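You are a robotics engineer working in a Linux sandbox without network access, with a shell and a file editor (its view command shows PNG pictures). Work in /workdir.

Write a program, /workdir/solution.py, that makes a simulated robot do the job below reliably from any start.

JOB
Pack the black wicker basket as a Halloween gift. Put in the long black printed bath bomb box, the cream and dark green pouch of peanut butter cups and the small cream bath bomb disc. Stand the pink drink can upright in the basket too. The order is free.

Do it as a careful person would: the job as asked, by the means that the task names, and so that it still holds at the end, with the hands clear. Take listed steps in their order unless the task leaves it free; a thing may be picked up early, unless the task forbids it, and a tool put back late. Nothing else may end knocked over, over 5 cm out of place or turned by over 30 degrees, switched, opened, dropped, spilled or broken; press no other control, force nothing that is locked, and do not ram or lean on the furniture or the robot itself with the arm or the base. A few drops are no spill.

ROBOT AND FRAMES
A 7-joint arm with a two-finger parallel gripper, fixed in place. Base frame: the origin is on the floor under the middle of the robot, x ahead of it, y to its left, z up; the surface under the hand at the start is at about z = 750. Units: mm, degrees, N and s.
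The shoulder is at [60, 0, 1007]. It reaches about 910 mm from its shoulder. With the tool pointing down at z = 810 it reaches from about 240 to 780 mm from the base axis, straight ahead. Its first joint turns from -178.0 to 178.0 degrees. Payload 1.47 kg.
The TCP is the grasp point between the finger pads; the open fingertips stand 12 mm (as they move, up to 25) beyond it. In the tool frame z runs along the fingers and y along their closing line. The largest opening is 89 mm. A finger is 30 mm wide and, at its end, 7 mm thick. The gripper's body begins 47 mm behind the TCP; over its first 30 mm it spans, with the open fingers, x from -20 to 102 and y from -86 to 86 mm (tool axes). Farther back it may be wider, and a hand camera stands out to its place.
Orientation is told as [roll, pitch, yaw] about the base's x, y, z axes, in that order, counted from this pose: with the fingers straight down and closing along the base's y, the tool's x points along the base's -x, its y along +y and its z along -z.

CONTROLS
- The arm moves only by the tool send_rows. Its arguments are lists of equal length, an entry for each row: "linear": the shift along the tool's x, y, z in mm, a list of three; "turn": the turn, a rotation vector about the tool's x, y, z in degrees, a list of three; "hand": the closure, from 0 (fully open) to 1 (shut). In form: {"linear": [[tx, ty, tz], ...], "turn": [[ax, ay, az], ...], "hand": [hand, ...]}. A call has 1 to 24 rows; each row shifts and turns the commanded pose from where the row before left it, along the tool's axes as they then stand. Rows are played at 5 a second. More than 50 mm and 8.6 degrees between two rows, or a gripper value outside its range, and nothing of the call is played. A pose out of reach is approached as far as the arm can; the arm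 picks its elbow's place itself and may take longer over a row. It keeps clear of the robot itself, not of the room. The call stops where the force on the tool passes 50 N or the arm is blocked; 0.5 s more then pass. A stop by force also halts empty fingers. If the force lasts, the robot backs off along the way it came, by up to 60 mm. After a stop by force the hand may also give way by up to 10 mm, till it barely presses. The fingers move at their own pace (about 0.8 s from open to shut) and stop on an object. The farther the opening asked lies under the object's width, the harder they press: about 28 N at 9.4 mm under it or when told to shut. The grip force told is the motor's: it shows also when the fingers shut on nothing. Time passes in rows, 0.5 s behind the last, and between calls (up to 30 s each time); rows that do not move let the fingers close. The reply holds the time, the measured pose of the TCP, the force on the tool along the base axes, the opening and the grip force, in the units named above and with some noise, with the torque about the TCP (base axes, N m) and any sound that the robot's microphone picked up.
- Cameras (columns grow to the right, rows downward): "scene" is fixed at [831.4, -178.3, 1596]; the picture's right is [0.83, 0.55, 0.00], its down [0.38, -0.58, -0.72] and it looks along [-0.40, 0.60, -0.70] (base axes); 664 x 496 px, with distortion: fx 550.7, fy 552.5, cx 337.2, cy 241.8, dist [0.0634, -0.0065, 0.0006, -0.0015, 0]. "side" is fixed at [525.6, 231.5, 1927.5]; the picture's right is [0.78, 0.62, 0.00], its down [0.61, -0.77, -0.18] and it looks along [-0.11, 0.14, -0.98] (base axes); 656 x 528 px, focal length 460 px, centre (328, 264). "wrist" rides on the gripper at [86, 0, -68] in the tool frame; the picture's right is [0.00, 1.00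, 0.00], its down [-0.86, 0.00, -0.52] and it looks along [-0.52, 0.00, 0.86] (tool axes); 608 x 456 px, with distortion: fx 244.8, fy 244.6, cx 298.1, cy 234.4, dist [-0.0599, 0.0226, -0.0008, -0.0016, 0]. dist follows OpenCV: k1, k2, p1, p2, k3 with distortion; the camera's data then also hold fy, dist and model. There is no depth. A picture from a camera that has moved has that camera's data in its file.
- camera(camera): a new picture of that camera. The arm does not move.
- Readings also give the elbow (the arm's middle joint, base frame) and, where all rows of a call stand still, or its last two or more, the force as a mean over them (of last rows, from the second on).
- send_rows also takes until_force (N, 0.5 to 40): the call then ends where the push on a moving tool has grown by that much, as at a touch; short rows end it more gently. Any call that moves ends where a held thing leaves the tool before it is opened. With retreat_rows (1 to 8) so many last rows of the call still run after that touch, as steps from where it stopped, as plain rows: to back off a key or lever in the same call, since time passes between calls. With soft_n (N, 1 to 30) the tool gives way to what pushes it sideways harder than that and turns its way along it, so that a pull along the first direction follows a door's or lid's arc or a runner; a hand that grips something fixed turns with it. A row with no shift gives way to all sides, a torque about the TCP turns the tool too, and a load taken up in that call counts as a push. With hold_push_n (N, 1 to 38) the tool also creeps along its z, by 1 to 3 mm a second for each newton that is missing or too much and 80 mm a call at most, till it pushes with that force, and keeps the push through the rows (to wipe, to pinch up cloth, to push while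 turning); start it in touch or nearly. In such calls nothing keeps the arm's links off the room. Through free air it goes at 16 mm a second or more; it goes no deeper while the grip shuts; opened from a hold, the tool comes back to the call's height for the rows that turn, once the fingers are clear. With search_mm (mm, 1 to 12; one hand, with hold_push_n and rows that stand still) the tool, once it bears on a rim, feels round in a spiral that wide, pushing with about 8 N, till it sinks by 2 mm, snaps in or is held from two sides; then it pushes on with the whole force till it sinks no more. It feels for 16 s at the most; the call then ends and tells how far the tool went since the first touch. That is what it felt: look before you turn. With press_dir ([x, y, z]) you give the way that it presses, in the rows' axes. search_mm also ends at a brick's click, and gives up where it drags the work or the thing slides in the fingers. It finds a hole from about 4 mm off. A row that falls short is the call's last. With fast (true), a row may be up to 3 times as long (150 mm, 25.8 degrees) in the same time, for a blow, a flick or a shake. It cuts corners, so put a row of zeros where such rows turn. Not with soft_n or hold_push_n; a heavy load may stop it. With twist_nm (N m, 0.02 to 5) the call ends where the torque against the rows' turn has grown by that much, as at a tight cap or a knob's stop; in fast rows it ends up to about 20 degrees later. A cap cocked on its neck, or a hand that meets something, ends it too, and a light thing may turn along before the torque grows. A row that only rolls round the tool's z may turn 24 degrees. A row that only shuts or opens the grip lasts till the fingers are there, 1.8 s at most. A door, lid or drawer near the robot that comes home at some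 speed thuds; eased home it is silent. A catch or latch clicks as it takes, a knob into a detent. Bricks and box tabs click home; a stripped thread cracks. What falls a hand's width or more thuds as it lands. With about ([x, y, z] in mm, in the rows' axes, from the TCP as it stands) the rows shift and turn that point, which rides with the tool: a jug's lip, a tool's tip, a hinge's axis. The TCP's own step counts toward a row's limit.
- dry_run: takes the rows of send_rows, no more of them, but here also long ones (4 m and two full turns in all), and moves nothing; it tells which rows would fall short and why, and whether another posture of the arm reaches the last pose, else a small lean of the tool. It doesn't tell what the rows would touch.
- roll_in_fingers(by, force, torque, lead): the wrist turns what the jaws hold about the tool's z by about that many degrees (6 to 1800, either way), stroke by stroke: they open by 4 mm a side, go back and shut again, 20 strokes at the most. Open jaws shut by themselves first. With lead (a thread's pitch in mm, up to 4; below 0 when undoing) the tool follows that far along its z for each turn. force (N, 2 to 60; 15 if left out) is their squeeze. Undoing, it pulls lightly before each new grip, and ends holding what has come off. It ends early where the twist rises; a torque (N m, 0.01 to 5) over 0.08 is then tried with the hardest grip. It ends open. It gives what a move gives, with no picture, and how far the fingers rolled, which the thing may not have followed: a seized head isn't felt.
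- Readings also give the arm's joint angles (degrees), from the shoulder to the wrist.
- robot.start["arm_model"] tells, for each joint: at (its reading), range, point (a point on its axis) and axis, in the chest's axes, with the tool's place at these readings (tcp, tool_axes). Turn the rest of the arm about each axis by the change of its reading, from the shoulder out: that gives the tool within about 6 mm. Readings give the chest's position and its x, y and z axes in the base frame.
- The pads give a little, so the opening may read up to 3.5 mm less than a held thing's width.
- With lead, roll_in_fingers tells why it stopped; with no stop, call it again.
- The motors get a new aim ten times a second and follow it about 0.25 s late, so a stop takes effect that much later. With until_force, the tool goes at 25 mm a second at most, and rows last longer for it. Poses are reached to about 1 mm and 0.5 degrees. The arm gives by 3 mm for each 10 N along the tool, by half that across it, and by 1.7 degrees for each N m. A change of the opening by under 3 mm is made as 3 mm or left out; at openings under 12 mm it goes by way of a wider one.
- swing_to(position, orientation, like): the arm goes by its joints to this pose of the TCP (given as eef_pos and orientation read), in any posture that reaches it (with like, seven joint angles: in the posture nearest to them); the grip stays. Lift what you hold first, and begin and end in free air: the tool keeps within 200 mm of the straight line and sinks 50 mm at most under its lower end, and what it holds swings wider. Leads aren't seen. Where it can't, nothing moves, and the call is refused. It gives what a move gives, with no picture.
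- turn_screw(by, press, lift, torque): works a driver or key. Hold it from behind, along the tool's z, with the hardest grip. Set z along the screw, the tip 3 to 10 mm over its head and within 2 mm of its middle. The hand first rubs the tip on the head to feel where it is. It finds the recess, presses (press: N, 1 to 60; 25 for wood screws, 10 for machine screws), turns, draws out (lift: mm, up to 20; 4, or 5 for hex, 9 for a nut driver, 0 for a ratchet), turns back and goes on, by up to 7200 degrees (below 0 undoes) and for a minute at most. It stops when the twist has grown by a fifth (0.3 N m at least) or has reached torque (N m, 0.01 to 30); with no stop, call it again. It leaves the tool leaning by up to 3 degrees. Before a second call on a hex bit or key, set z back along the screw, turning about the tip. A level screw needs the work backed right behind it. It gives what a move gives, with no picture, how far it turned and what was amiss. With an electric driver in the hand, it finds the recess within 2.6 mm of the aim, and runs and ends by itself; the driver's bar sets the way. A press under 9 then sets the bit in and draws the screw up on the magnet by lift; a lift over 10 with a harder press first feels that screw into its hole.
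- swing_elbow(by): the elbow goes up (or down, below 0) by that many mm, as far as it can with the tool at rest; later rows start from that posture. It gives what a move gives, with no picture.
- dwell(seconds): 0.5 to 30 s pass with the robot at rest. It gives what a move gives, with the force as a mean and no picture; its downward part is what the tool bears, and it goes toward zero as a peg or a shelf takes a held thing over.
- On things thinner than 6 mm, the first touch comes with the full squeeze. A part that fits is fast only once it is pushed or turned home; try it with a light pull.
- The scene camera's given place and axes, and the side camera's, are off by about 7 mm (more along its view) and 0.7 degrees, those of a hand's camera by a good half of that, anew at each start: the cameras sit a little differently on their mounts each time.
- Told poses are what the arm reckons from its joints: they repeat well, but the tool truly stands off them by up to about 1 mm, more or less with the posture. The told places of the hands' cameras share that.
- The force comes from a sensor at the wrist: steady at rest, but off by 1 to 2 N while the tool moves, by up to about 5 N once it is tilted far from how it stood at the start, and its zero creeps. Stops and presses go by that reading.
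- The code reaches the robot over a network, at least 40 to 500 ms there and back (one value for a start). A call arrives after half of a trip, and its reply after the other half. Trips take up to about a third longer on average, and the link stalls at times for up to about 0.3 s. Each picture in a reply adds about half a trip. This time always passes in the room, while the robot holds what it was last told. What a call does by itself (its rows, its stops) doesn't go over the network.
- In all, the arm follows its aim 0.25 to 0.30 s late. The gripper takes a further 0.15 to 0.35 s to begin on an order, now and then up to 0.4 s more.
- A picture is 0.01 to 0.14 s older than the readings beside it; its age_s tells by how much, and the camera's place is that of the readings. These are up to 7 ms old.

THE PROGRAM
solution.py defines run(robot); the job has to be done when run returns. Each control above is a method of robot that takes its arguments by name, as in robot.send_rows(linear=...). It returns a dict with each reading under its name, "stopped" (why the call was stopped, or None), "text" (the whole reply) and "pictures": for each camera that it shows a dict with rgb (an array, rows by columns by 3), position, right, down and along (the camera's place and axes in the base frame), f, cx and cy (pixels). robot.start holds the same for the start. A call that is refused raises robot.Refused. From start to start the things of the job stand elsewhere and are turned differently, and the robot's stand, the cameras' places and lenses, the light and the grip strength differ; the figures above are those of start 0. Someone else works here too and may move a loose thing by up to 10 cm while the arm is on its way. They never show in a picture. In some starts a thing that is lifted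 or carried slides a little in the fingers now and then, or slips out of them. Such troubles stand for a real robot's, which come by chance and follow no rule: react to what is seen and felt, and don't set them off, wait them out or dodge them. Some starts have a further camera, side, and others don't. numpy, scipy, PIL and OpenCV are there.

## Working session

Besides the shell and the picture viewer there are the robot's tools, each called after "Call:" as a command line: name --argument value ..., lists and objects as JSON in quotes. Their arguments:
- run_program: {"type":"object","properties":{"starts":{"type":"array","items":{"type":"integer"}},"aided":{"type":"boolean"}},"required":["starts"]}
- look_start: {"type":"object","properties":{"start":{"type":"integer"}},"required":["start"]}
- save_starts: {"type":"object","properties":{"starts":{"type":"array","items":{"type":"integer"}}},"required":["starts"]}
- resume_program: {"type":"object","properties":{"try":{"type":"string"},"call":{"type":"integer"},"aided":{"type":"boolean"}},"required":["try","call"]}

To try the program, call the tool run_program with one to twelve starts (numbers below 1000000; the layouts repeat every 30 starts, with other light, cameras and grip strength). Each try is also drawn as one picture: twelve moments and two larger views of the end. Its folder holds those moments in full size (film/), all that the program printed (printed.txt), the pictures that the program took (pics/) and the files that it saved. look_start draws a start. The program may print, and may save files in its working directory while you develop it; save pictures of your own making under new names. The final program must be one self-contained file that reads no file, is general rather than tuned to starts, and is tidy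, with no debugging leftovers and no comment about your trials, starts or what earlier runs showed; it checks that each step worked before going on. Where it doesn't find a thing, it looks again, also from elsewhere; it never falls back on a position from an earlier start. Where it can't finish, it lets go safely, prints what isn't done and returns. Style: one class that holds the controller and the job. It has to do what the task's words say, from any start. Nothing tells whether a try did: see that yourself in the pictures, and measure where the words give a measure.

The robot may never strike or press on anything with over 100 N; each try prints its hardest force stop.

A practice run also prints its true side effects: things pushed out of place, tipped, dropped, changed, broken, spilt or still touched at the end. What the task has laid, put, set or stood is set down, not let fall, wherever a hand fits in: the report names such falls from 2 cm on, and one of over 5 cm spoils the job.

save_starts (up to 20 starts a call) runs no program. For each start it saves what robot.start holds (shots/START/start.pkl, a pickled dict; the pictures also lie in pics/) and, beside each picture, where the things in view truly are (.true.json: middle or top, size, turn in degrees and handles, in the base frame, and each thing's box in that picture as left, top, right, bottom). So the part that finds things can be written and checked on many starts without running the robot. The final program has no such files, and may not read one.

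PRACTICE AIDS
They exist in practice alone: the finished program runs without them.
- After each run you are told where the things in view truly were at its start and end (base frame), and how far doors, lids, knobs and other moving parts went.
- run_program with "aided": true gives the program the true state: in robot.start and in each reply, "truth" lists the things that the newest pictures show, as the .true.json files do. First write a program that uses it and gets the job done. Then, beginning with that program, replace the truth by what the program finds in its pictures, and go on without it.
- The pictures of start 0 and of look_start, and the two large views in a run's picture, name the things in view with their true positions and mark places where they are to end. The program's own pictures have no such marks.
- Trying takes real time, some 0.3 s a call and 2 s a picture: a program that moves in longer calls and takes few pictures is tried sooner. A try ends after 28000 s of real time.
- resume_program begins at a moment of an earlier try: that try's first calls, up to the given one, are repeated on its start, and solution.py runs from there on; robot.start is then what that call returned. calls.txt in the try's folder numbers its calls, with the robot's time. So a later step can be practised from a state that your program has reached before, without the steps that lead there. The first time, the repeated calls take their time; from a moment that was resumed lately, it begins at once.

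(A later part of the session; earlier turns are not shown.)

View /workdir/v/a.png

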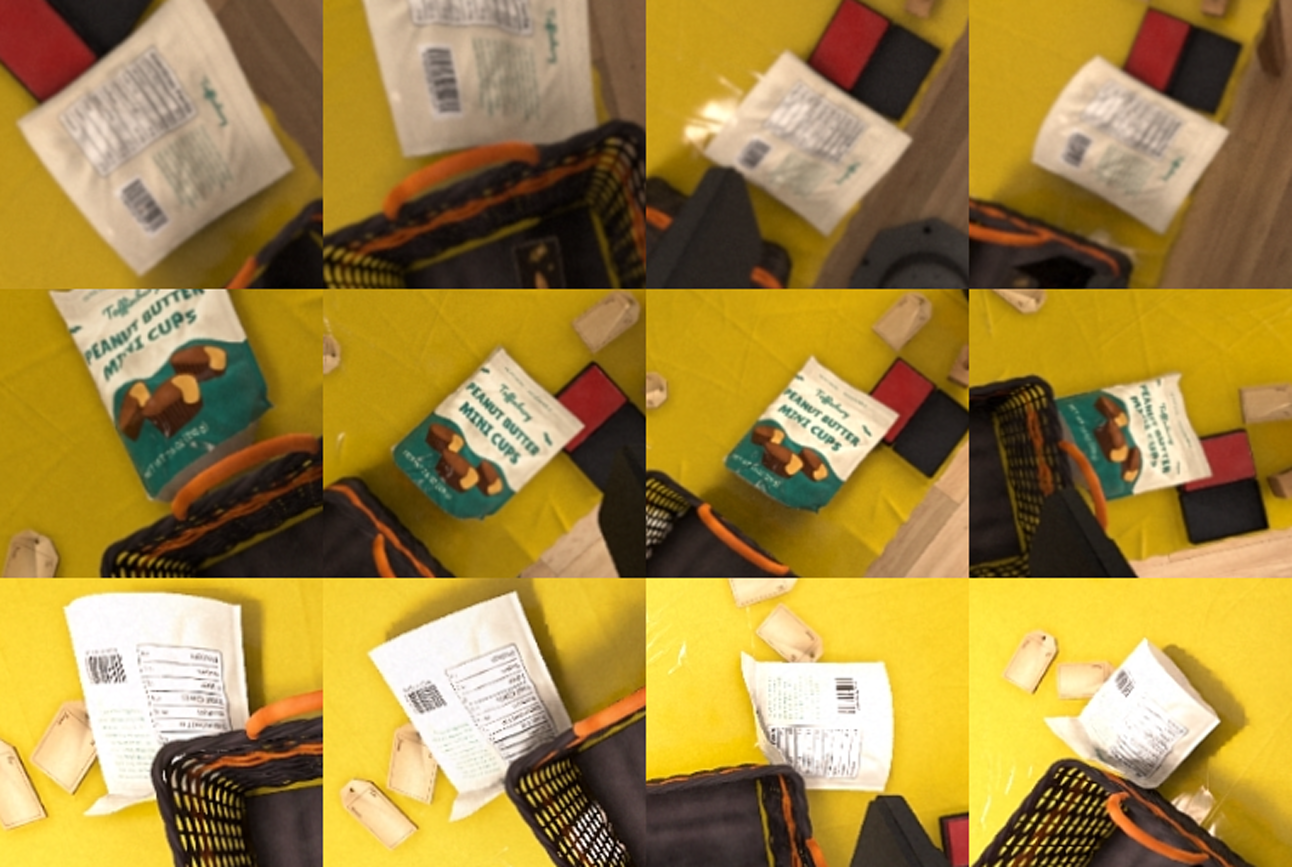

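```bash
cd /workdir && wc -l core.py && sed -n 1,330p core.py
```

```text
1343 core.py
"""Pack the Halloween basket: bath bomb disc, bath bomb box, drink can (upright) and pouch.

The hand's camera surveys the table. Shape models are fitted to the outlines in its pictures,
and everything else on the table becomes a height map. Each thing is then gripped, carried and
set down along a path that is checked for reach and room, and the basket is looked at again.
Lengths are in mm, angles in degrees, forces in N.
"""
import contextlib
import itertools
from collections import Counter
from types import SimpleNamespace as Record

import cv2
import numpy as np
from scipy.optimize import least_squares
from scipy.spatial import ConvexHull
from scipy.spatial.transform import Rotation


# ---------------------------------------------------------------- geometry helpers

def unit(v):
    return v / np.maximum(np.linalg.norm(v, axis=-1, keepdims=True), 1e-9)


def dot(a, b):
    return np.sum(a * b, axis=-1)


def turn(axes, degrees):
    return Rotation.from_euler(axes, degrees, degrees=True).as_matrix()


def wrap(degrees, period=360):
    return (degrees + period / 2) % period - period / 2


def ramp(x, zero, one):
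    return np.clip((x - zero) / (one - zero), 0, 1)


def round_kernel(radius):
    return cv2.getStructuringElement(cv2.MORPH_ELLIPSE, (2 * radius + 1, 2 * radius + 1))


def corners(xs, ys, zs):
    return np.array(list(itertools.product(xs, ys, zs)), float)


def circle(radius, z):
    a = np.radians(np.arange(0, 360, 18))
    return np.c_[radius * np.cos(a), radius * np.sin(a), np.full(len(a), z)]


def rounded_rectangle(half_x, half_y, radius, z):
    a = np.radians([0, 30, 60, 90])
    quarter = np.c_[half_x - radius + radius * np.cos(a), half_y - radius + radius * np.sin(a)]
    return np.array([[sx * x, sy * y, z] for sx in (-1, 1) for sy in (-1, 1) for x, y in quarter])


def lens(half_x, back, front, seam, z):
    """Cross-section of the pouch: two arcs that meet in its side seams."""
    t = np.array([-1, -0.75, -0.4, 0, 0.4, 0.75, 1])
    return np.array([[half_x * s, seam + (y - seam) * (1 - s * s), z] for s in t for y in (back, front)])


def skin(parts, spacing):
    """Points spread over the surfaces of convex parts."""
    points = []
    for part in parts:
        for a, b, c in part[ConvexHull(part).simplices]:
            n = int(max(np.linalg.norm([b - a, c - a, c - b], axis=1)) / spacing * 2) + 1
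            i, j = np.triu_indices(n + 1)
            points.append(a + np.outer(i, b - a) / n + np.outer(n - j, c - a) / n)
    points = np.concatenate(list(parts) + points)
    keep = np.unique(np.round(points / spacing), axis=0, return_index=True)[1]
    return np.concatenate(list(parts) + [points[keep]])


# ---------------------------------------------------------------- the robot

SHOULDER = np.array([60.0, 0.0, 1007.0])
UPPER_ARM, FOREARM = 297.7, 351.2
WRIST_BACK, WRIST_SIDE = 247.0, 76.0   # from the TCP to the middle of the wrist
MAX_SPAN, MIN_SPAN = 641.0, 215.0      # usable distances from shoulder to wrist
HAND_DOWN = np.diag([-1.0, 1.0, -1.0])
FULL_OPENING = 89.0
UP = np.array([0.0, 0.0, 1.0])
HAND_BODY = [
    np.r_[corners((-20, 20), (-52, 52), (-47,)), corners((-36, 36), (-52, 52), (-100, -150))],
    np.r_[circle(50, -150), circle(55, -290)],                    # wrist
    corners((-58, -30), (-20, 20), (-85, -165)),                  # box on the hand's back
    corners((66, 108), (-20, 20), (-100, -48)),                   # camera
    np.r_[corners((75, 105), (-10, 10), (-100,)), corners((30, 55), (-10, 10), (-160,))],
]


def finger_parts(opening):
    """Convex parts of both fingers and their links, in the tool frame."""
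    pad = opening / 2
    joint = -91 + np.sqrt(55**2 - (pad - 9) ** 2)
    parts = []
    for s in (-1, 1):
        tip = corners((-15, 15), (s * pad, s * (pad + 7)), (joint + 61,))
        root = corners((-15, 15), (s * pad, s * (pad + 13)), (joint + 24,))
        knob = corners((-16, 16), (s * (pad + 33),), (joint + 13,))
        knuckle = corners((-16, 16), (s * (pad + 12), s * (pad + 41)), (joint,))
        pivot = corners((-17, 17), (s * 20, s * 52), (-97,))
        parts += [np.r_[tip, root], np.r_[root, knob, knuckle], np.r_[knuckle, pivot]]
    return parts


def posture(pos, rot):
    """Elbow-up joint angles for tool poses, and the wrist's place as seen from the shoulder."""
    x, z = rot[..., 0], rot[..., 2]
    wrist = back = pos - WRIST_BACK * z - SHOULDER
    for _ in range(8):
        span = np.clip(np.linalg.norm(wrist, axis=-1), 60, UPPER_ARM + FOREARM - 0.01)
        swing = np.arctan2(wrist[..., 1], wrist[..., 0])
        rise = np.arctan2(wrist[..., 2], np.hypot(wrist[..., 0], wrist[..., 1]))
        upper = rise + np.arccos((UPPER_ARM**2 + span**2 - FOREARM**2) / (2 * UPPER_ARM * span))
        lower = rise - np.arccos((FOREARM**2 + span**2 - UPPER_ARM**2) / (2 * FOREARM * span)) - np.radians(12.75)
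        fore = np.stack([np.cos(lower) * np.cos(swing), np.cos(lower) * np.sin(swing), np.sin(lower)], -1)
        side = np.stack([-np.sin(swing), np.cos(swing), 0 * swing], -1)
        ahead = unit(np.cross(z, side))
        bend = dot(fore, ahead)[..., None]
        sideways = fore - dot(fore, z)[..., None] * z - bend * ahead
        out = unit(ahead * (bend**2 + 0.02) + sideways * bend)    # damped where the wrist is straight
        wrist = back - WRIST_SIDE * out
    hinge = np.cross(out, z)
    shoulder = np.radians(79.84) - upper
    joints = [swing, shoulder, 0 * swing, np.pi / 2 - shoulder - lower,
              np.arctan2(dot(np.cross(side, hinge), fore), dot(side, hinge)),
              np.arctan2(dot(fore, out), dot(fore, z)),
              np.arctan2(dot(np.cross(out, x), z), dot(out, x))]
    return np.degrees(np.stack(joints, -1)), wrist


def reachable(pos, rot):
    joints, wrist = posture(pos, rot)
    span = np.linalg.norm(wrist, axis=-1)
    return ((span < MAX_SPAN) & (span > MIN_SPAN) & (np.hypot(wrist[..., 0], wrist[..., 1]) > 170)
            & (wrist[..., 2] > -90) & (abs(joints[..., 0]) < 125) & (abs(joints[..., 4]) < 100)
            & (joints[..., 5] > -15) & (joints[..., 5] < 135) & (abs(joints[..., 6]) < 165))


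def drawn_in(pos, rot):
    """The tool positions, moved towards the robot as far as the arm's length needs."""
    pos = np.array(pos, float)
    inward = -unit((pos - SHOULDER) * [1, 1, 0])
    for _ in range(12):
        excess = np.linalg.norm(posture(pos, rot)[1], axis=-1) - (MAX_SPAN - 1)
        if np.all(excess < 0.3):
            break
        pos += inward * np.maximum(excess, 0)[..., None]
    return pos


# ---------------------------------------------------------------- the things

TABLE_Z = 750.0
BASKET_FLOOR_Z = 756.0
RIM_HEIGHT, HANDLE_HEIGHT = 144.0, 193.0
_POUCH_TOP = np.r_[lens(78, -14, 28, -1, 28), lens(82, 14, 19, -3, 97.5)]

# Convex parts of each thing as it stands, about its middle, with x along its length.
SHAPES = {
    "basket": [np.r_[rounded_rectangle(163, 113, 22, -72), rounded_rectangle(184, 134, 22, 64),
                     rounded_rectangle(180, 130, 22, 72)]],
    "disc": [(np.r_[circle(25, -8), circle(25, 8)][:, [0, 2, 1]] - [0, 0, 1.5]).clip([-25, -8, -23.5])],
    "box": [corners((-126, 126), (-18, 18), (-54, 54))],
    "can": [np.r_[circle(27, -57.5), circle(33, -50), circle(33, 44), circle(27, 57.5)]],
    "pouch": [np.r_[lens(70, -26, 30, 0, -97.5), lens(75, -35, 37, 0, -40), lens(78, -14, 28, -1, 28)],
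              _POUCH_TOP[_POUCH_TOP[:, 0] <= 0], _POUCH_TOP[_POUCH_TOP[:, 0] >= 0]],
}
TITLES = {"disc": "bath bomb disc", "box": "bath bomb box", "can": "drink can",
          "pouch": "pouch of peanut butter cups", "basket": "basket"}

# The ways a thing can rest: its turn from standing, its middle's height, the period of its yaw.
RESTS = {
    "basket": {"standing": (np.eye(3), 72, 180)},
    "disc": {"standing": (np.eye(3), 23.5, 180), "lying": (turn("x", 90), 8, 15)},
    "box": {"standing": (np.eye(3), 54, 180), "lying": (turn("x", 90), 18, 180)},
    "can": {"standing": (np.eye(3), 57.5, 15), "lying": (turn("y", 90), 33, 180)},
    "pouch": {"standing": (np.eye(3), 97.5, 360), "lying": (turn("x", 94), 30, 360)},
}


def grip_kind(width, opening, height, top, **choices):
    """A way to grip: the thing's width there, the opening to come with, the TCP's height over the ground,
    and the height that the hand's body has to clear.

    The choices, in the thing's frame: yaws of the fingers' flat sides, tilts of the hand in that plane, leans
    and skews out of it and an offset aside (which the thing follows as the fingers close), offsets along it,
    how much higher the grip may be, the rest in which the thing is set down, and what this way costs extra.
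    """
    usual = dict(yaws=(0, 180), tilts=range(-40, 41, 5), leans=(0,), skews=(0,), aside=0, along=(0,), slack=12,
                 ends="standing", extra=0)
    return Record(width=width, opening=opening, height=height, top=top, **{**usual, **choices})


ANY_YAW, ANY_LEAN = range(0, 360, 15), range(-30, 31, 3)
GRIPS = {
    ("disc", "standing"): [grip_kind(16, 48, 33, 47), grip_kind(50, 76, 31, 47, yaws=(90, 270)),
                           grip_kind(16, 64, 33, 47, skews=(-30, -15, 15, 30))],
    ("disc", "lying"): [grip_kind(50, 76, 26, 16, yaws=ANY_YAW, ends="lying")],
    ("box", "standing"): [grip_kind(36, 76, 80, 108, leans=ANY_LEAN, along=(0, -25, 25)),
                          grip_kind(36, 54, 80, 108, along=(0, -25, 25), slack=16, extra=40)],
    ("can", "standing"): [grip_kind(66, 89, 85, 115, yaws=ANY_YAW)],
    ("can", "lying"): [grip_kind(66, 89, 35, 0, yaws=(0,), tilts=range(35, 61, 5), along=(22,)),
                       grip_kind(66, 80, 35, 66, leans=range(-30, 31, 10), along=(0, -20, 20), ends="lying",
                                 extra=200)],
    ("pouch", "standing"): [grip_kind(2, 89, 177, 195, leans=ANY_LEAN, slack=4),
                            grip_kind(2, 89, 177, 195, leans=ANY_LEAN, skews=(-25, -18, -10, 10, 18, 25), aside=5,
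                                      tilts=range(-45, 46, 5), slack=8)],
}
RAISING_GRIP = np.array([22, 0, 2]), turn("y", 45) @ HAND_DOWN    # on the lying can, from its top end

# The fingertips' way (along, outwards, up) from their touch on the edge of the lying box till it stands.
TIPPING_STROKE = np.r_[[[0, 0, -3.5], [0, 12, -3], [0, 24, -5]], np.linspace([0, 36, -27], [0, 46, -24], 4)]
# The hand's poses for that: its spin from having the camera outwards, its lean outwards, and its opening.
TIPPING_HANDS = [(0, 10, 24), (0, 20, 24), (45, 22, 0), (90, 22, 0), (90, 31, 0)]

# Where each thing is meant to stand (along and across the basket, turn), in the order of packing.
SLOTS = {"disc": (-85, -48, 0), "box": (0, -19, -9), "can": (-76, 59, 0), "pouch": (66, 49, -9)}

# Viewpoints of the survey: azimuth from the table's middle, radius, height, tilt and roll.
SURVEY = ([(a, 450, 1230, 33, 0) for a in (-60, -20, 20, 60)] + [(a, 660, 1190, 28, 0) for a in (51, 17, -17, -51)]
          + [(-25, 520, 1150, 5, -100), (25, 520, 1150, 5, 100)])

# The map of the table: square cells, rows along y and columns along x.
CELL = 4.0
MAP_ORIGIN = np.array([-500.0, -1100.0])
MAP_SIZE = (425, 550)
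MAP_X, MAP_Y = np.meshgrid(MAP_ORIGIN[0] + CELL * np.arange(MAP_SIZE[0]),
                           MAP_ORIGIN[1] + CELL * np.arange(MAP_SIZE[1]))
MAP_RADIUS = np.hypot(MAP_X - SHOULDER[0], MAP_Y - SHOULDER[1])
LEVEL, LEVELS = 6.0, 70       # the room above the table is mapped in layers
TRAVEL_Z = 1130.0             # the empty hand swings at this height or above
CARRY_GAP = 35.0              # room kept under a carried thing, which may hang lower than planned


def placed(name, rest, xy, yaw, inside=False):
    """A thing resting on the table or on the basket's floor."""
    tipped, height, _ = RESTS[name][rest]
    c, s = np.cos(np.radians(yaw)), np.sin(np.radians(yaw))
    frame = np.array([[c, -s, 0], [s, c, 0], [0, 0, 1]])
    ground = BASKET_FLOOR_Z if inside else TABLE_Z
    return Record(name=name, rest=rest, yaw=yaw, inside=inside, ground=ground, frame=frame,
                  rot=frame @ tipped, pos=np.array([xy[0], xy[1], ground + height]))


def parts_of(thing):
    return [part @ thing.rot.T + thing.pos for part in SHAPES[thing.name]]


def visible_parts(thing):
    """The parts that stand out in a picture: of the black box in the black basket, only its printed top."""
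    parts = parts_of(thing)
    if thing.name == "box" and thing.inside:
        return [parts[0][parts[0][:, 2] > thing.pos[2]]]
    return parts


def to_cells(points):
    return np.round((points[..., :2] - MAP_ORIGIN) / CELL).astype(np.int32)


def covers(region, points):
    """Whether all the points lie over that region of the map."""
    return region[tuple(to_cells(points).clip(0, np.array(MAP_SIZE) - 1).T[::-1])].all()


def bearing(point):
    return np.degrees(np.arctan2(point[1] - SHOULDER[1], point[0] - SHOULDER[0]))


def viewpoint(azimuth, radius, z, tilt, roll=0):
    """A tool pose over the table. Rolled by 0, the camera is on the hand's far side; tilted by 31, it looks down."""
    pos = SHOULDER * [1, 1, 0] + turn("z", azimuth) @ [radius, 0, z]
    return pos, turn("z", azimuth + roll) @ turn("y", -tilt) @ turn("z", 180) @ HAND_DOWN


def upward(pos, rot, z):
    """The path straight up to height z, as far as the arm's length lets it be straight."""
    rises = np.linspace(0, max(z - pos[2], 0), 2 + int(max(z - pos[2], 0) / 25))
    rots = np.tile(rot, (len(rises), 1, 1))
    return drawn_in(pos + np.outer(rises, UP), rots), rots


def across(start, goal, long_way):
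    """The path between two tool poses, round the robot; the hand spins the short or the long way."""
    change = goal[1] @ start[1].T
    x, y, z, w = Rotation.from_matrix(change).as_quat()
    spin = wrap(2 * np.degrees(np.arctan2(z, w)))
    tip = Rotation.from_matrix(turn("z", -spin) @ change).as_rotvec()
    spin -= 360 * np.sign(spin) * long_way
    t = np.linspace(0, 1, 2 + int(max(np.linalg.norm(goal[0] - start[0]) / 25, abs(spin) / 6,
                                      np.degrees(np.linalg.norm(tip)) / 3)))
    rots = turn("z", spin * t[:, None]) @ Rotation.from_rotvec(np.outer(t, tip)).as_matrix() @ start[1]
    ends = [[bearing(p), np.hypot(*(p - SHOULDER)[:2]), p[2]] for p in (start[0], goal[0])]
    azimuth, radius, z = np.linspace(*ends, len(t)).T
    pos = np.c_[radius * np.cos(np.radians(azimuth)), radius * np.sin(np.radians(azimuth)), z] + SHOULDER * [1, 1, 0]
    return drawn_in(pos, rots), rots


def joined(*paths):
    return tuple(np.concatenate(halves) for halves in zip(*paths))


def part_of(path, start, end):
    return path[0][start:end], path[1][start:end]


def backward(path):
    return path[0][::-1], path[1][::-1]


def swept(points, path):
    """Points of the tool frame at each pose of the path."""
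    return points @ path[1].transpose(0, 2, 1) + path[0][:, None]


def squeeze(room, wanted):
    """The cost of having less room than wanted."""
    return np.where(room < 1, np.inf, 150 * np.maximum(1 - room / wanted, 0) ** 2)


def wrist_cost(pos, rot):
    """The cost of having the last joint far round."""
```

```bash
cd /workdir && sed -n 330,720p core.py
```

```text
    """The cost of having the last joint far round."""
    roll = abs(posture(pos, rot)[0][..., 6])
    return 0.1 * roll + 1.5 * np.maximum(roll - 140, 0)


class Setback(Exception):
    """A step did not go as planned; the scene has to be looked at afresh."""


class BasketPacker:
    def __init__(self, robot):
        self.robot = robot
        self.note(robot.start)
        self.closure = 0.0
        self.mount = None                     # correction of the hand camera's told pose
        self.cloth_colours = {}               # per camera, as last seen
        self.scene_views = []                 # the table as the survey found it
        self.things = {}
        self.basket = None
        self.held = None
        self.snagged = False
        self.table = None
        self.clutter = None
        self.skins = {name: skin(parts, 10) for name, parts in SHAPES.items() if name != "basket"}
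        self.handled = Counter()              # how often each thing has been gripped
        self.shifted = Counter()              # how often it has been carried to another spot on the table
        self.missed = Counter()               # how many surveys in a row have not found it
        self.fallen = set()                   # the things that have slipped out and not been set down since
        self.left_fallen = set()              # those that seem to lie in the basket, out of the fingers' reach
        self.confirmed = set()                # the things that have been seen in the basket
        self.idle_looks = 0                   # surveys since the last grip
        self.last_seen = {}
        self.hand_skins = {}
        self.room_map = None

    # ------------------------------------------------------------ pictures

    def look(self):
        """A view from the hand's camera, without what the hand hides."""
        hidden = [part @ self.rot.T + self.pos for part in finger_parts(self.opening) + HAND_BODY[:1]]
        return self.make_view("wrist", self.robot.camera(camera="wrist"), hidden)

    def look_at_scene(self):
        return self.make_view("scene", self.robot.camera(camera="scene"))

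    def make_view(self, camera, reply, hidden=()):
        """An undistorted picture with its colour classes; hidden are parts that block the view."""
        picture = reply["pictures"][camera]
        lens_matrix = np.array([[picture["f"], 0, picture["cx"]],
                                [0, picture.get("fy", picture["f"]), picture["cy"]], [0, 0, 1]])
        rgb = np.ascontiguousarray(picture["rgb"], np.uint8)
        rgb = cv2.undistort(rgb, lens_matrix, np.array(picture.get("dist", [0] * 5), float))
        view = Record(camera=camera, rgb=rgb, lens=lens_matrix, hidden=hidden,
                      told_eye=np.array(picture["position"], float),
                      told_axes=np.c_[picture["right"], picture["down"], picture["along"]])
        self.classify(view)
        self.aim(view)
        return view

    def aim(self, view):
        """Set the view's projection from the mount correction, and mask what the hand hides."""
        mount = np.zeros(6) if self.mount is None or view.camera != "wrist" else self.mount
        view.eye = view.told_eye + view.told_axes @ mount[:3]
        view.project = view.lens @ (view.told_axes @ Rotation.from_rotvec(mount[3:], degrees=True).as_matrix()).T
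        view.free = (view.rgb.max(axis=2) > 0) & ~self.mask(view, view.hidden, 22 if self.mount is None else 9)

    def classify(self, view):
        """Soft colour classes of the pixels, with the yellow cloth as the reference for the light."""
        rgb = view.rgb.astype(np.float32) + 1
        red, green, blue = rgb.transpose(2, 0, 1)
        yellow = (blue < 0.33 * green) & (green > 0.68 * red) & (green < 1.05 * red) & (red > 70)
        if yellow.sum() > 8000:    # the camera flattens highlights, so dim and bright pixels have their own cast
            reds, casts = red[yellow], (green / red / 0.84)[yellow]
            dim = reds <= max(200, np.percentile(reds, 3))
            self.cloth_colours[view.camera] = np.median(reds), np.median(casts[dim]), np.median(casts)
        cloth_red, dim_cast, bright_cast = map(float, self.cloth_colours.get(view.camera, (190, 1, 1)))
        cast = dim_cast + (bright_cast - dim_cast) * ramp(red, 200, max(cloth_red, 210))
        g, b = green / red / cast, blue / green / cast
        light = np.maximum(red, green) / cloth_red
        view.cloth = ramp(b, 0.55, 0.25) * ramp(g, 0.66, 0.74) * ramp(g, 1.02, 0.95) * ramp(light, 0.3, 0.5)
        view.dark = ramp(light, 0.55, 0.3) * (1 - view.cloth)
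        pale = ramp(b, 0.25, 0.55) * ramp(light, 0.3, 0.45)
        view.green = pale * ramp(g - 0.3 * b, 0.74, 0.8) * ramp(red, 250, 235)
        view.cream = pale * ramp(g - 0.17 * b, 0.7, 0.745) * (1 - view.green)
        view.ivory = ramp(b, 0.25, 0.45) * ramp(light, 0.3, 0.45) * ramp(g - 0.17 * b, 0.67, 0.72) * (1 - view.green)
        view.teal = ramp(g, 1.05, 1.2) * ramp(light, 0.65, 0.5) * ramp(light, 0.08, 0.14)
        view.pink = ramp(g - 0.2 * b, 0.65, 0.6) * ramp(b, 0.45, 0.65) * ramp(light, 0.3, 0.45)
        view.orange = ramp(g, 0.72, 0.62) * ramp(b, 0.65, 0.45) * ramp(light, 0.3, 0.45)

    @staticmethod
    def outlines(view, parts):
        """The parts' convex outlines in the picture, in sixteenths of a pixel."""
        outlines = []
        for part in parts:
            q = (part - view.eye) @ view.project.T
            if q[:, 2].max() > 10:
                pixels = q[:, :2] / np.maximum(q[:, 2:], 10)
                outlines.append(cv2.convexHull(np.round(pixels * 16).astype(np.int32)))
        return outlines

    def mask(self, view, parts, grow=0):
        mask = np.zeros(view.rgb.shape[:2], np.uint8)
        for outline in self.outlines(view, parts):
            cv2.fillConvexPoly(mask, outline, 1, cv2.LINE_8, 4)
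        return (cv2.dilate(mask, round_kernel(grow)) if grow else mask) > 0

    @staticmethod
    def on_map(view, image, z, interpolation=cv2.INTER_LINEAR):
        """The image laid onto the map, as if all that it shows were at height z."""
        cell_to_ray = np.c_[[CELL, 0, 0], [0, CELL, 0], np.r_[MAP_ORIGIN, z] - view.eye]
        ahead = view.project[2] @ cell_to_ray
        laid = cv2.warpPerspective(image, view.project @ cell_to_ray, MAP_SIZE,
                                   flags=interpolation | cv2.WARP_INVERSE_MAP)
        return laid * (np.add.outer(ahead[1] * np.arange(MAP_SIZE[1]), ahead[0] * np.arange(MAP_SIZE[0]))
                       + ahead[2] > 10)

    def calibrate(self, views):
        """Correct the camera's mount so that features seen in two views have rays that meet."""
        sift, features = cv2.SIFT_create(1500, contrastThreshold=0.02), []
        for view in views:
            points, descriptors = sift.detectAndCompute(cv2.cvtColor(view.rgb, cv2.COLOR_RGB2GRAY),
                                                        view.free.astype(np.uint8))
            rays = np.array([[*p.pt, 1] for p in points]).reshape(-1, 3) @ np.linalg.inv(view.lens).T
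            features.append((rays, descriptors))
        pairs = []
        for (i, (rays_i, of_i)), (j, (rays_j, of_j)) in itertools.combinations(enumerate(features), 2):
            if min(len(rays_i), len(rays_j)) > 2:
                pairs += [(i, j, *rays_i[a.queryIdx], *rays_j[a.trainIdx])
                          for a, b in cv2.BFMatcher().knnMatch(of_i, of_j, k=2) if a.distance < 0.7 * b.distance]
        if len(pairs) < 60:
            return
        pairs = np.array(pairs)
        first, second = pairs[:, 0].astype(int), pairs[:, 1].astype(int)
        told_axes, told_eyes = np.array([v.told_axes for v in views]), np.array([v.told_eye for v in views])

        def misses(mount):
            axes = told_axes @ Rotation.from_rotvec(mount[3:], degrees=True).as_matrix()
            eyes = told_eyes + told_axes @ mount[:3]
            ray_a = np.einsum("nij,nj->ni", axes[first], pairs[:, 2:5])
            ray_b = np.einsum("nij,nj->ni", axes[second], pairs[:, 5:8])
            normal_a, normal_b = (np.cross(eyes[second] - eyes[first], ray) for ray in (ray_a, ray_b))
            spread = np.sqrt(dot(normal_a, normal_a) + dot(normal_b, normal_b))
            return views[0].lens[0, 0] * dot(normal_a, ray_b) / spread

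        sound = abs(misses(np.zeros(6))) < 4
        likely_size = np.array([4, 4, 4, 0.4, 0.4, 0.4])
        self.mount = least_squares(lambda mount: np.r_[misses(mount)[sound], 0.3 * mount / likely_size],
                                   np.zeros(6), loss="cauchy", f_scale=0.4).x
        for view in views:
            self.aim(view)

    # ------------------------------------------------------------ finding things

    def evidence(self, view, name, inside):
        """Per pixel, how much it speaks for (up to 1) or against (down to -1) showing the thing."""
        def kernel(mm):
            return round_kernel(int(round(mm * view.lens[0, 0] / max(view.eye[2] - TABLE_Z - 100, 120))))

        def in_basket(half_u, half_v, height):
            level = rounded_rectangle(half_u, half_v, 15, TABLE_Z + height - self.basket.pos[2])
            return self.mask(view, [level @ self.basket.rot.T + self.basket.pos])

        seen, ground = view.free, view.cloth
        if inside:
            others = [part for t in self.things.values() if t.inside and t.name != name for part in parts_of(t)]
            seen = seen & in_basket(171, 121, RIM_HEIGHT) & ~self.mask(view, others, 4)
            ground = np.maximum(view.cloth, view.dark)
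        if name == "basket":
            own, gaps = np.maximum(view.dark, view.orange * cv2.dilate(view.dark, round_kernel(3))), 5
            ground = np.maximum(ground, 0.5)
        elif name == "box" and inside:
            seen = seen & in_basket(150, 100, 6)
            prints = cv2.morphologyEx(np.float32(view.dark < 0.9), cv2.MORPH_TOPHAT, kernel(12)) * seen
            own, gaps = cv2.dilate(prints, kernel(9)), 14
        elif name == "box":
            own, gaps = view.dark, 9
        elif name == "can":
            own, gaps = np.minimum(view.pink + view.cream + 0.6 * view.orange * (not inside), 1), 3
        elif name == "pouch":
            own, gaps = np.minimum(view.cream + view.teal, 1), 6
        else:
            own, gaps = view.ivory, 0
        own = cv2.morphologyEx(own * seen, cv2.MORPH_CLOSE, kernel(gaps))
        if name != "basket" and not inside:
            hull = self.mask(view, parts_of(self.basket), 2)
            seen = seen & ~(hull if name == "box" else hull & (own < 0.5))
        value = np.float32((own - (1 - own) * (0.3 + 0.7 * ground)) * seen)
        return Record(view=view, seen=seen, value=value, smooth=cv2.GaussianBlur(value, (0, 0), 1.5))

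    def support(self, clues, thing):
        """The evidence summed over the thing's outlines in all views."""
        total, parts = 0.0, visible_parts(thing)
        for clue in clues:
            outlines = self.outlines(clue.view, parts)
            if not outlines:
                continue
            points = np.concatenate(outlines)[:, 0] // 16
            left, top = np.maximum(points.min(axis=0) - 1, 0)
            right, bottom = np.maximum(points.max(axis=0) + 3, 0)
            window = clue.smooth[top:bottom, left:right]
            if window.size:
                cover = np.zeros(window.shape, np.uint8)
                for outline in outlines:
                    cv2.fillConvexPoly(cover, outline - 16 * np.int32([left, top]), 255, cv2.LINE_AA, 4)
                total += float(np.vdot(window, cover)) / 255
        return total

    def refine(self, clues, thing, steps=(8, 4, 2, 1)):
        """Shift and turn the thing till its outlines have the best support, and rate the fit."""
        tipped, _, period = RESTS[thing.name][thing.rest]
        turn_per_mm = 57.3 / np.abs(np.concatenate(SHAPES[thing.name]) @ tipped.T)[:, :2].max()
        moves = [(1, 0, 0), (-1, 0, 0), (0, 1, 0), (0, -1, 0)]
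        if period >= 180:
            moves += [(0, 0, turn_per_mm), (0, 0, -turn_per_mm)]
        best = self.support(clues, thing)
        for step in steps:
            for _ in range(12):
                before = best
                for along, across, yaw in moves:
                    tried = placed(thing.name, thing.rest, thing.pos + thing.frame @ [step * along, step * across, 0],
                                   thing.yaw + step * yaw, thing.inside)
                    score = self.support(clues, tried)
                    if score > best + 0.05:
                        thing, best = tried, score
                if best == before:
                    break
        return self.rate(clues, thing)

    def rate(self, clues, thing):
        """Give the thing a quality: its colour within its outlines, and bare ground just outside them."""
        within, around = [], []
        for clue in clues:
            view, parts = clue.view, visible_parts(thing)
            pixels_per_mm = view.lens[0, 0] / np.linalg.norm(thing.pos - view.eye)
            ring = (self.mask(view, parts, 2 + int(11 * pixels_per_mm))
                    & ~self.mask(view, parts, 1 + int(2 * pixels_per_mm)))
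            cover, value = self.mask(view, parts) & clue.seen, clue.value
            if thing.name == "can":    # its metal lid may look dark
                lid = self.mask(view, [circle(27, 57.5) @ thing.rot.T + thing.pos])
                value = np.where(lid, np.maximum(value, 0.5 - 1.5 * view.cloth), value)
            within.append([layer[cover] for layer in (value, view.pink, view.green, view.cloth)])
            around.append(clue.value[ring & clue.seen])
        within, around = np.concatenate(within, axis=1), np.concatenate(around)
        thing.pixels = within.shape[1]
        thing.fill, thing.pink, thing.green, thing.bare = within.sum(axis=1) / (thing.pixels + 20)
        thing.spill = (around + 1).sum() / (2 * len(around) + 1)
        thing.quality = thing.fill - thing.spill
        return thing

    @staticmethod
    def pink_shade(views, can, end):
        """How light the pink is round one end (1 or -1) of the can: its shoulder is lighter than its foot."""
        ring = np.concatenate([circle(32, end * z) for z in range(43, 54, 2)])
        points, shades = ring @ can.rot.T + can.pos, [0]
        for view in views:
            facing = dot(ring * [1, 1, 0] @ can.rot.T, unit(view.eye - points)) > 12
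            q = (points[facing] - view.eye) @ view.project.T
            pixels = np.round(q[:, :2] / np.maximum(q[:, 2:], 10)).astype(int)
            at = tuple(pixels[((pixels >= 0) & (pixels < view.free.shape[::-1])).all(axis=1)].T[::-1])
            shades += list(view.rgb[at][view.free[at] & (view.pink[at] > 0.5), 1])
        return np.median(shades)

    def search(self, views, name, inside):
        """Fits of the thing at its most likely places, on the table or in the basket."""
        clues = [self.evidence(view, name, inside) for view in views]
        region = self.table & (MAP_RADIUS < 1000)
        if name != "basket":
            u, v = self.basket_coordinates(self.basket)
            within = (abs(u) < 160) & (abs(v) < 110)
            region = within if inside else region & ~within
        fits = []
        for rest, (_, height, period) in RESTS[name].items():
            z = (BASKET_FLOOR_Z if inside else TABLE_Z) + height
            votes = sum(self.on_map(clue.view, clue.value, z) for clue in clues)
            voters = sum(self.on_map(clue.view, clue.seen.astype(np.float32), z) for clue in clues)
            votes = (votes / (voters + 0.5)).astype(np.float32)
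            yaws = np.arange(0, min(period, 180), 15)
            matches = np.array([cv2.filter2D(votes, -1, self.footprint_kernel(name, rest, yaw)) for yaw in yaws])
            match = np.where(region, matches.max(axis=0), -9)
            for _ in range(8 if name == "disc" else 4):
                row, column = np.unravel_index(match.argmax(), match.shape)
                xy, yaw = (MAP_X[row, column], MAP_Y[row, column]), yaws[matches[:, row, column].argmax()]
                fits += [self.refine(clues, placed(name, rest, xy, yaw + flip, inside))
                         for flip in range(0, max(period, 180), 180)]
                match[np.hypot(MAP_X - xy[0], MAP_Y - xy[1]) < 70] = -9
        return [fit for fit in fits if covers(region, fit.pos)]

    @staticmethod
    def footprint_kernel(name, rest, yaw):
        """A filter that answers to the thing's footprint standing out from its surroundings."""
        points = np.concatenate(parts_of(placed(name, rest, (0, 0), yaw)))[:, :2] / CELL
        half = int(np.abs(points).max()) + 6
        inner = np.zeros((2 * half + 1, 2 * half + 1), np.uint8)
        cv2.fillConvexPoly(inner, cv2.convexHull(np.round(points + half).astype(np.int32)), 1)
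        ring = cv2.dilate(inner, round_kernel(5)) - cv2.dilate(inner, round_kernel(1))
        return (inner / inner.sum() - 0.6 * ring / ring.sum()).astype(np.float32)

    @staticmethod
    def basket_coordinates(basket):
        x, y = MAP_X - basket.pos[0], MAP_Y - basket.pos[1]
        return x * basket.frame[0, 0] + y * basket.frame[1, 0], x * basket.frame[0, 1] + y * basket.frame[1, 1]

    def cloth_cells(self, views):
        cells = sum(self.on_map(view, (view.cloth > 0.5) * view.free * np.float32(1), TABLE_Z) for view in views)
        return cv2.morphologyEx((cells > 0.5).astype(np.uint8), cv2.MORPH_OPEN, round_kernel(4)) > 0

    def map_table(self, views):
        table = np.zeros(MAP_X.shape, np.uint8)
        cloth = cv2.findNonZero(self.cloth_cells(views).astype(np.uint8))
        if cloth is not None:
            cv2.fillConvexPoly(table, cv2.convexHull(cloth), 1)
        self.table = table > 0

    def map_clutter(self, views):
        """Heights of whatever else is on the table: columns that no view sees the cloth through."""
        known = [part for thing in (self.basket, *self.things.values()) for part in parts_of(thing)]
        known += [corners((u - 8, u + 8), (-62, 62), (60, HANDLE_HEIGHT - 70)) @ self.basket.rot.T + self.basket.pos
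                  for u in (-180, 180)]
        verdicts = []
        for view in views:
            cloth = cv2.morphologyEx((view.cloth > 0.6).astype(np.uint8), cv2.MORPH_OPEN, round_kernel(2))
            verdicts.append((1 + cloth) * (view.free & ~self.mask(view, known, 4)).astype(np.uint8))
        standing = cv2.erode(self.table.astype(np.uint8), round_kernel(4)) > 0
        self.clutter = np.zeros(MAP_X.shape, np.float32)
        for z in np.arange(TABLE_Z + 10, TABLE_Z + 380, 10):
            standing &= np.max([self.on_map(view, verdict, z, cv2.INTER_NEAREST)
                                for view, verdict in zip(views, verdicts)], axis=0) == 1
            standing = cv2.morphologyEx(standing.astype(np.uint8), cv2.MORPH_OPEN, round_kernel(1)) > 0
            self.clutter[standing] = z + 10

    @staticmethod
    def belief(fit, expected):
        """The fit's quality, less what speaks against it: its colours, lying, being far off or far from expected."""
        near = 0 if expected is None else ramp(np.hypot(*(fit.pos - expected)[:2]), 300, 130)
        belief = fit.quality + 0.12 * near - 0.2 * ramp(np.hypot(*(fit.pos - SHOULDER)[:2]), 860, 1000)
        if fit.rest == "lying":
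            belief -= 0.32 - 0.2 * near
        if fit.name == "can":
            belief -= ramp(fit.pink - 0.13 * (fit.rest == "lying"), 0.5, 0.7) + 0.5 * ramp(fit.pink, 0.1, 0)
        if fit.name == "pouch":
            belief -= ramp(fit.green, 0.25, 0.5)
        if fit.name == "disc":    # a gift tag has the colour of its shaded side, but is larger
            belief -= 0.25 * ramp(fit.spill, 0.2, 0.35)
        return belief

    def find(self, name, table_views, basket_views=()):
        """The most believable fit of the thing on the table or in the basket, or None."""
        def belief(fit):
            return self.belief(fit, self.last_seen.get(name))

        fits = self.search(table_views, name, False)
        if name in self.handled and all(belief(fit) < 0.4 for fit in fits):    # fits in the basket are less sure
            fits += self.search(basket_views, name, True)
        if all(belief(fit) < 0.25 for fit in fits):
            return None
        best = max(fits, key=belief)
        self.last_seen[name] = best.pos
        if (name, best.rest) == ("can", "lying"):
            views = basket_views if best.inside else table_views
            if self.pink_shade(views, best, 1) < self.pink_shade(views, best, -1):
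                return self.refit(views, placed(name, "lying", best.pos, best.yaw + 180, best.inside))
        return best

    def refit(self, views, thing):
        return self.refine([self.evidence(view, thing.name, thing.inside) for view in views], thing, (4, 2, 1))

    def survey(self, offset):
        """Look over the whole table, and find the basket, the things and the clutter."""
        edge = np.where(self.table, MAP_RADIUS, np.inf).argmin()
        middle = bearing((MAP_X.flat[edge], MAP_Y.flat[edge]) if self.table.any() else self.pos) + offset
        views, self.scene_views = [], []
        for azimuth, *rest in SURVEY:
            self.swing(*viewpoint(np.clip(middle + azimuth, -108, 108), *rest))
            views.append(self.look())
            if abs(azimuth) >= 60:
                self.scene_views.append(self.look_at_scene())
        if self.mount is None:
            self.calibrate(views)
        self.map_table(views)
        basket = self.find("basket", views)
        if basket is None:
            raise Setback("the basket was not found")
        self.set_basket(basket)
        basket_views = self.inspect() if self.handled else ()
        self.things = {name: thing for name, thing in self.things.items() if thing.inside}
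        for name in ("pouch", "can", "disc", "box"):
            if name not in self.things:
                fit = self.find(name, views, basket_views)
                if fit:
                    self.things[name] = fit
                self.missed[name] = 0 if fit else self.missed[name] + 1
```

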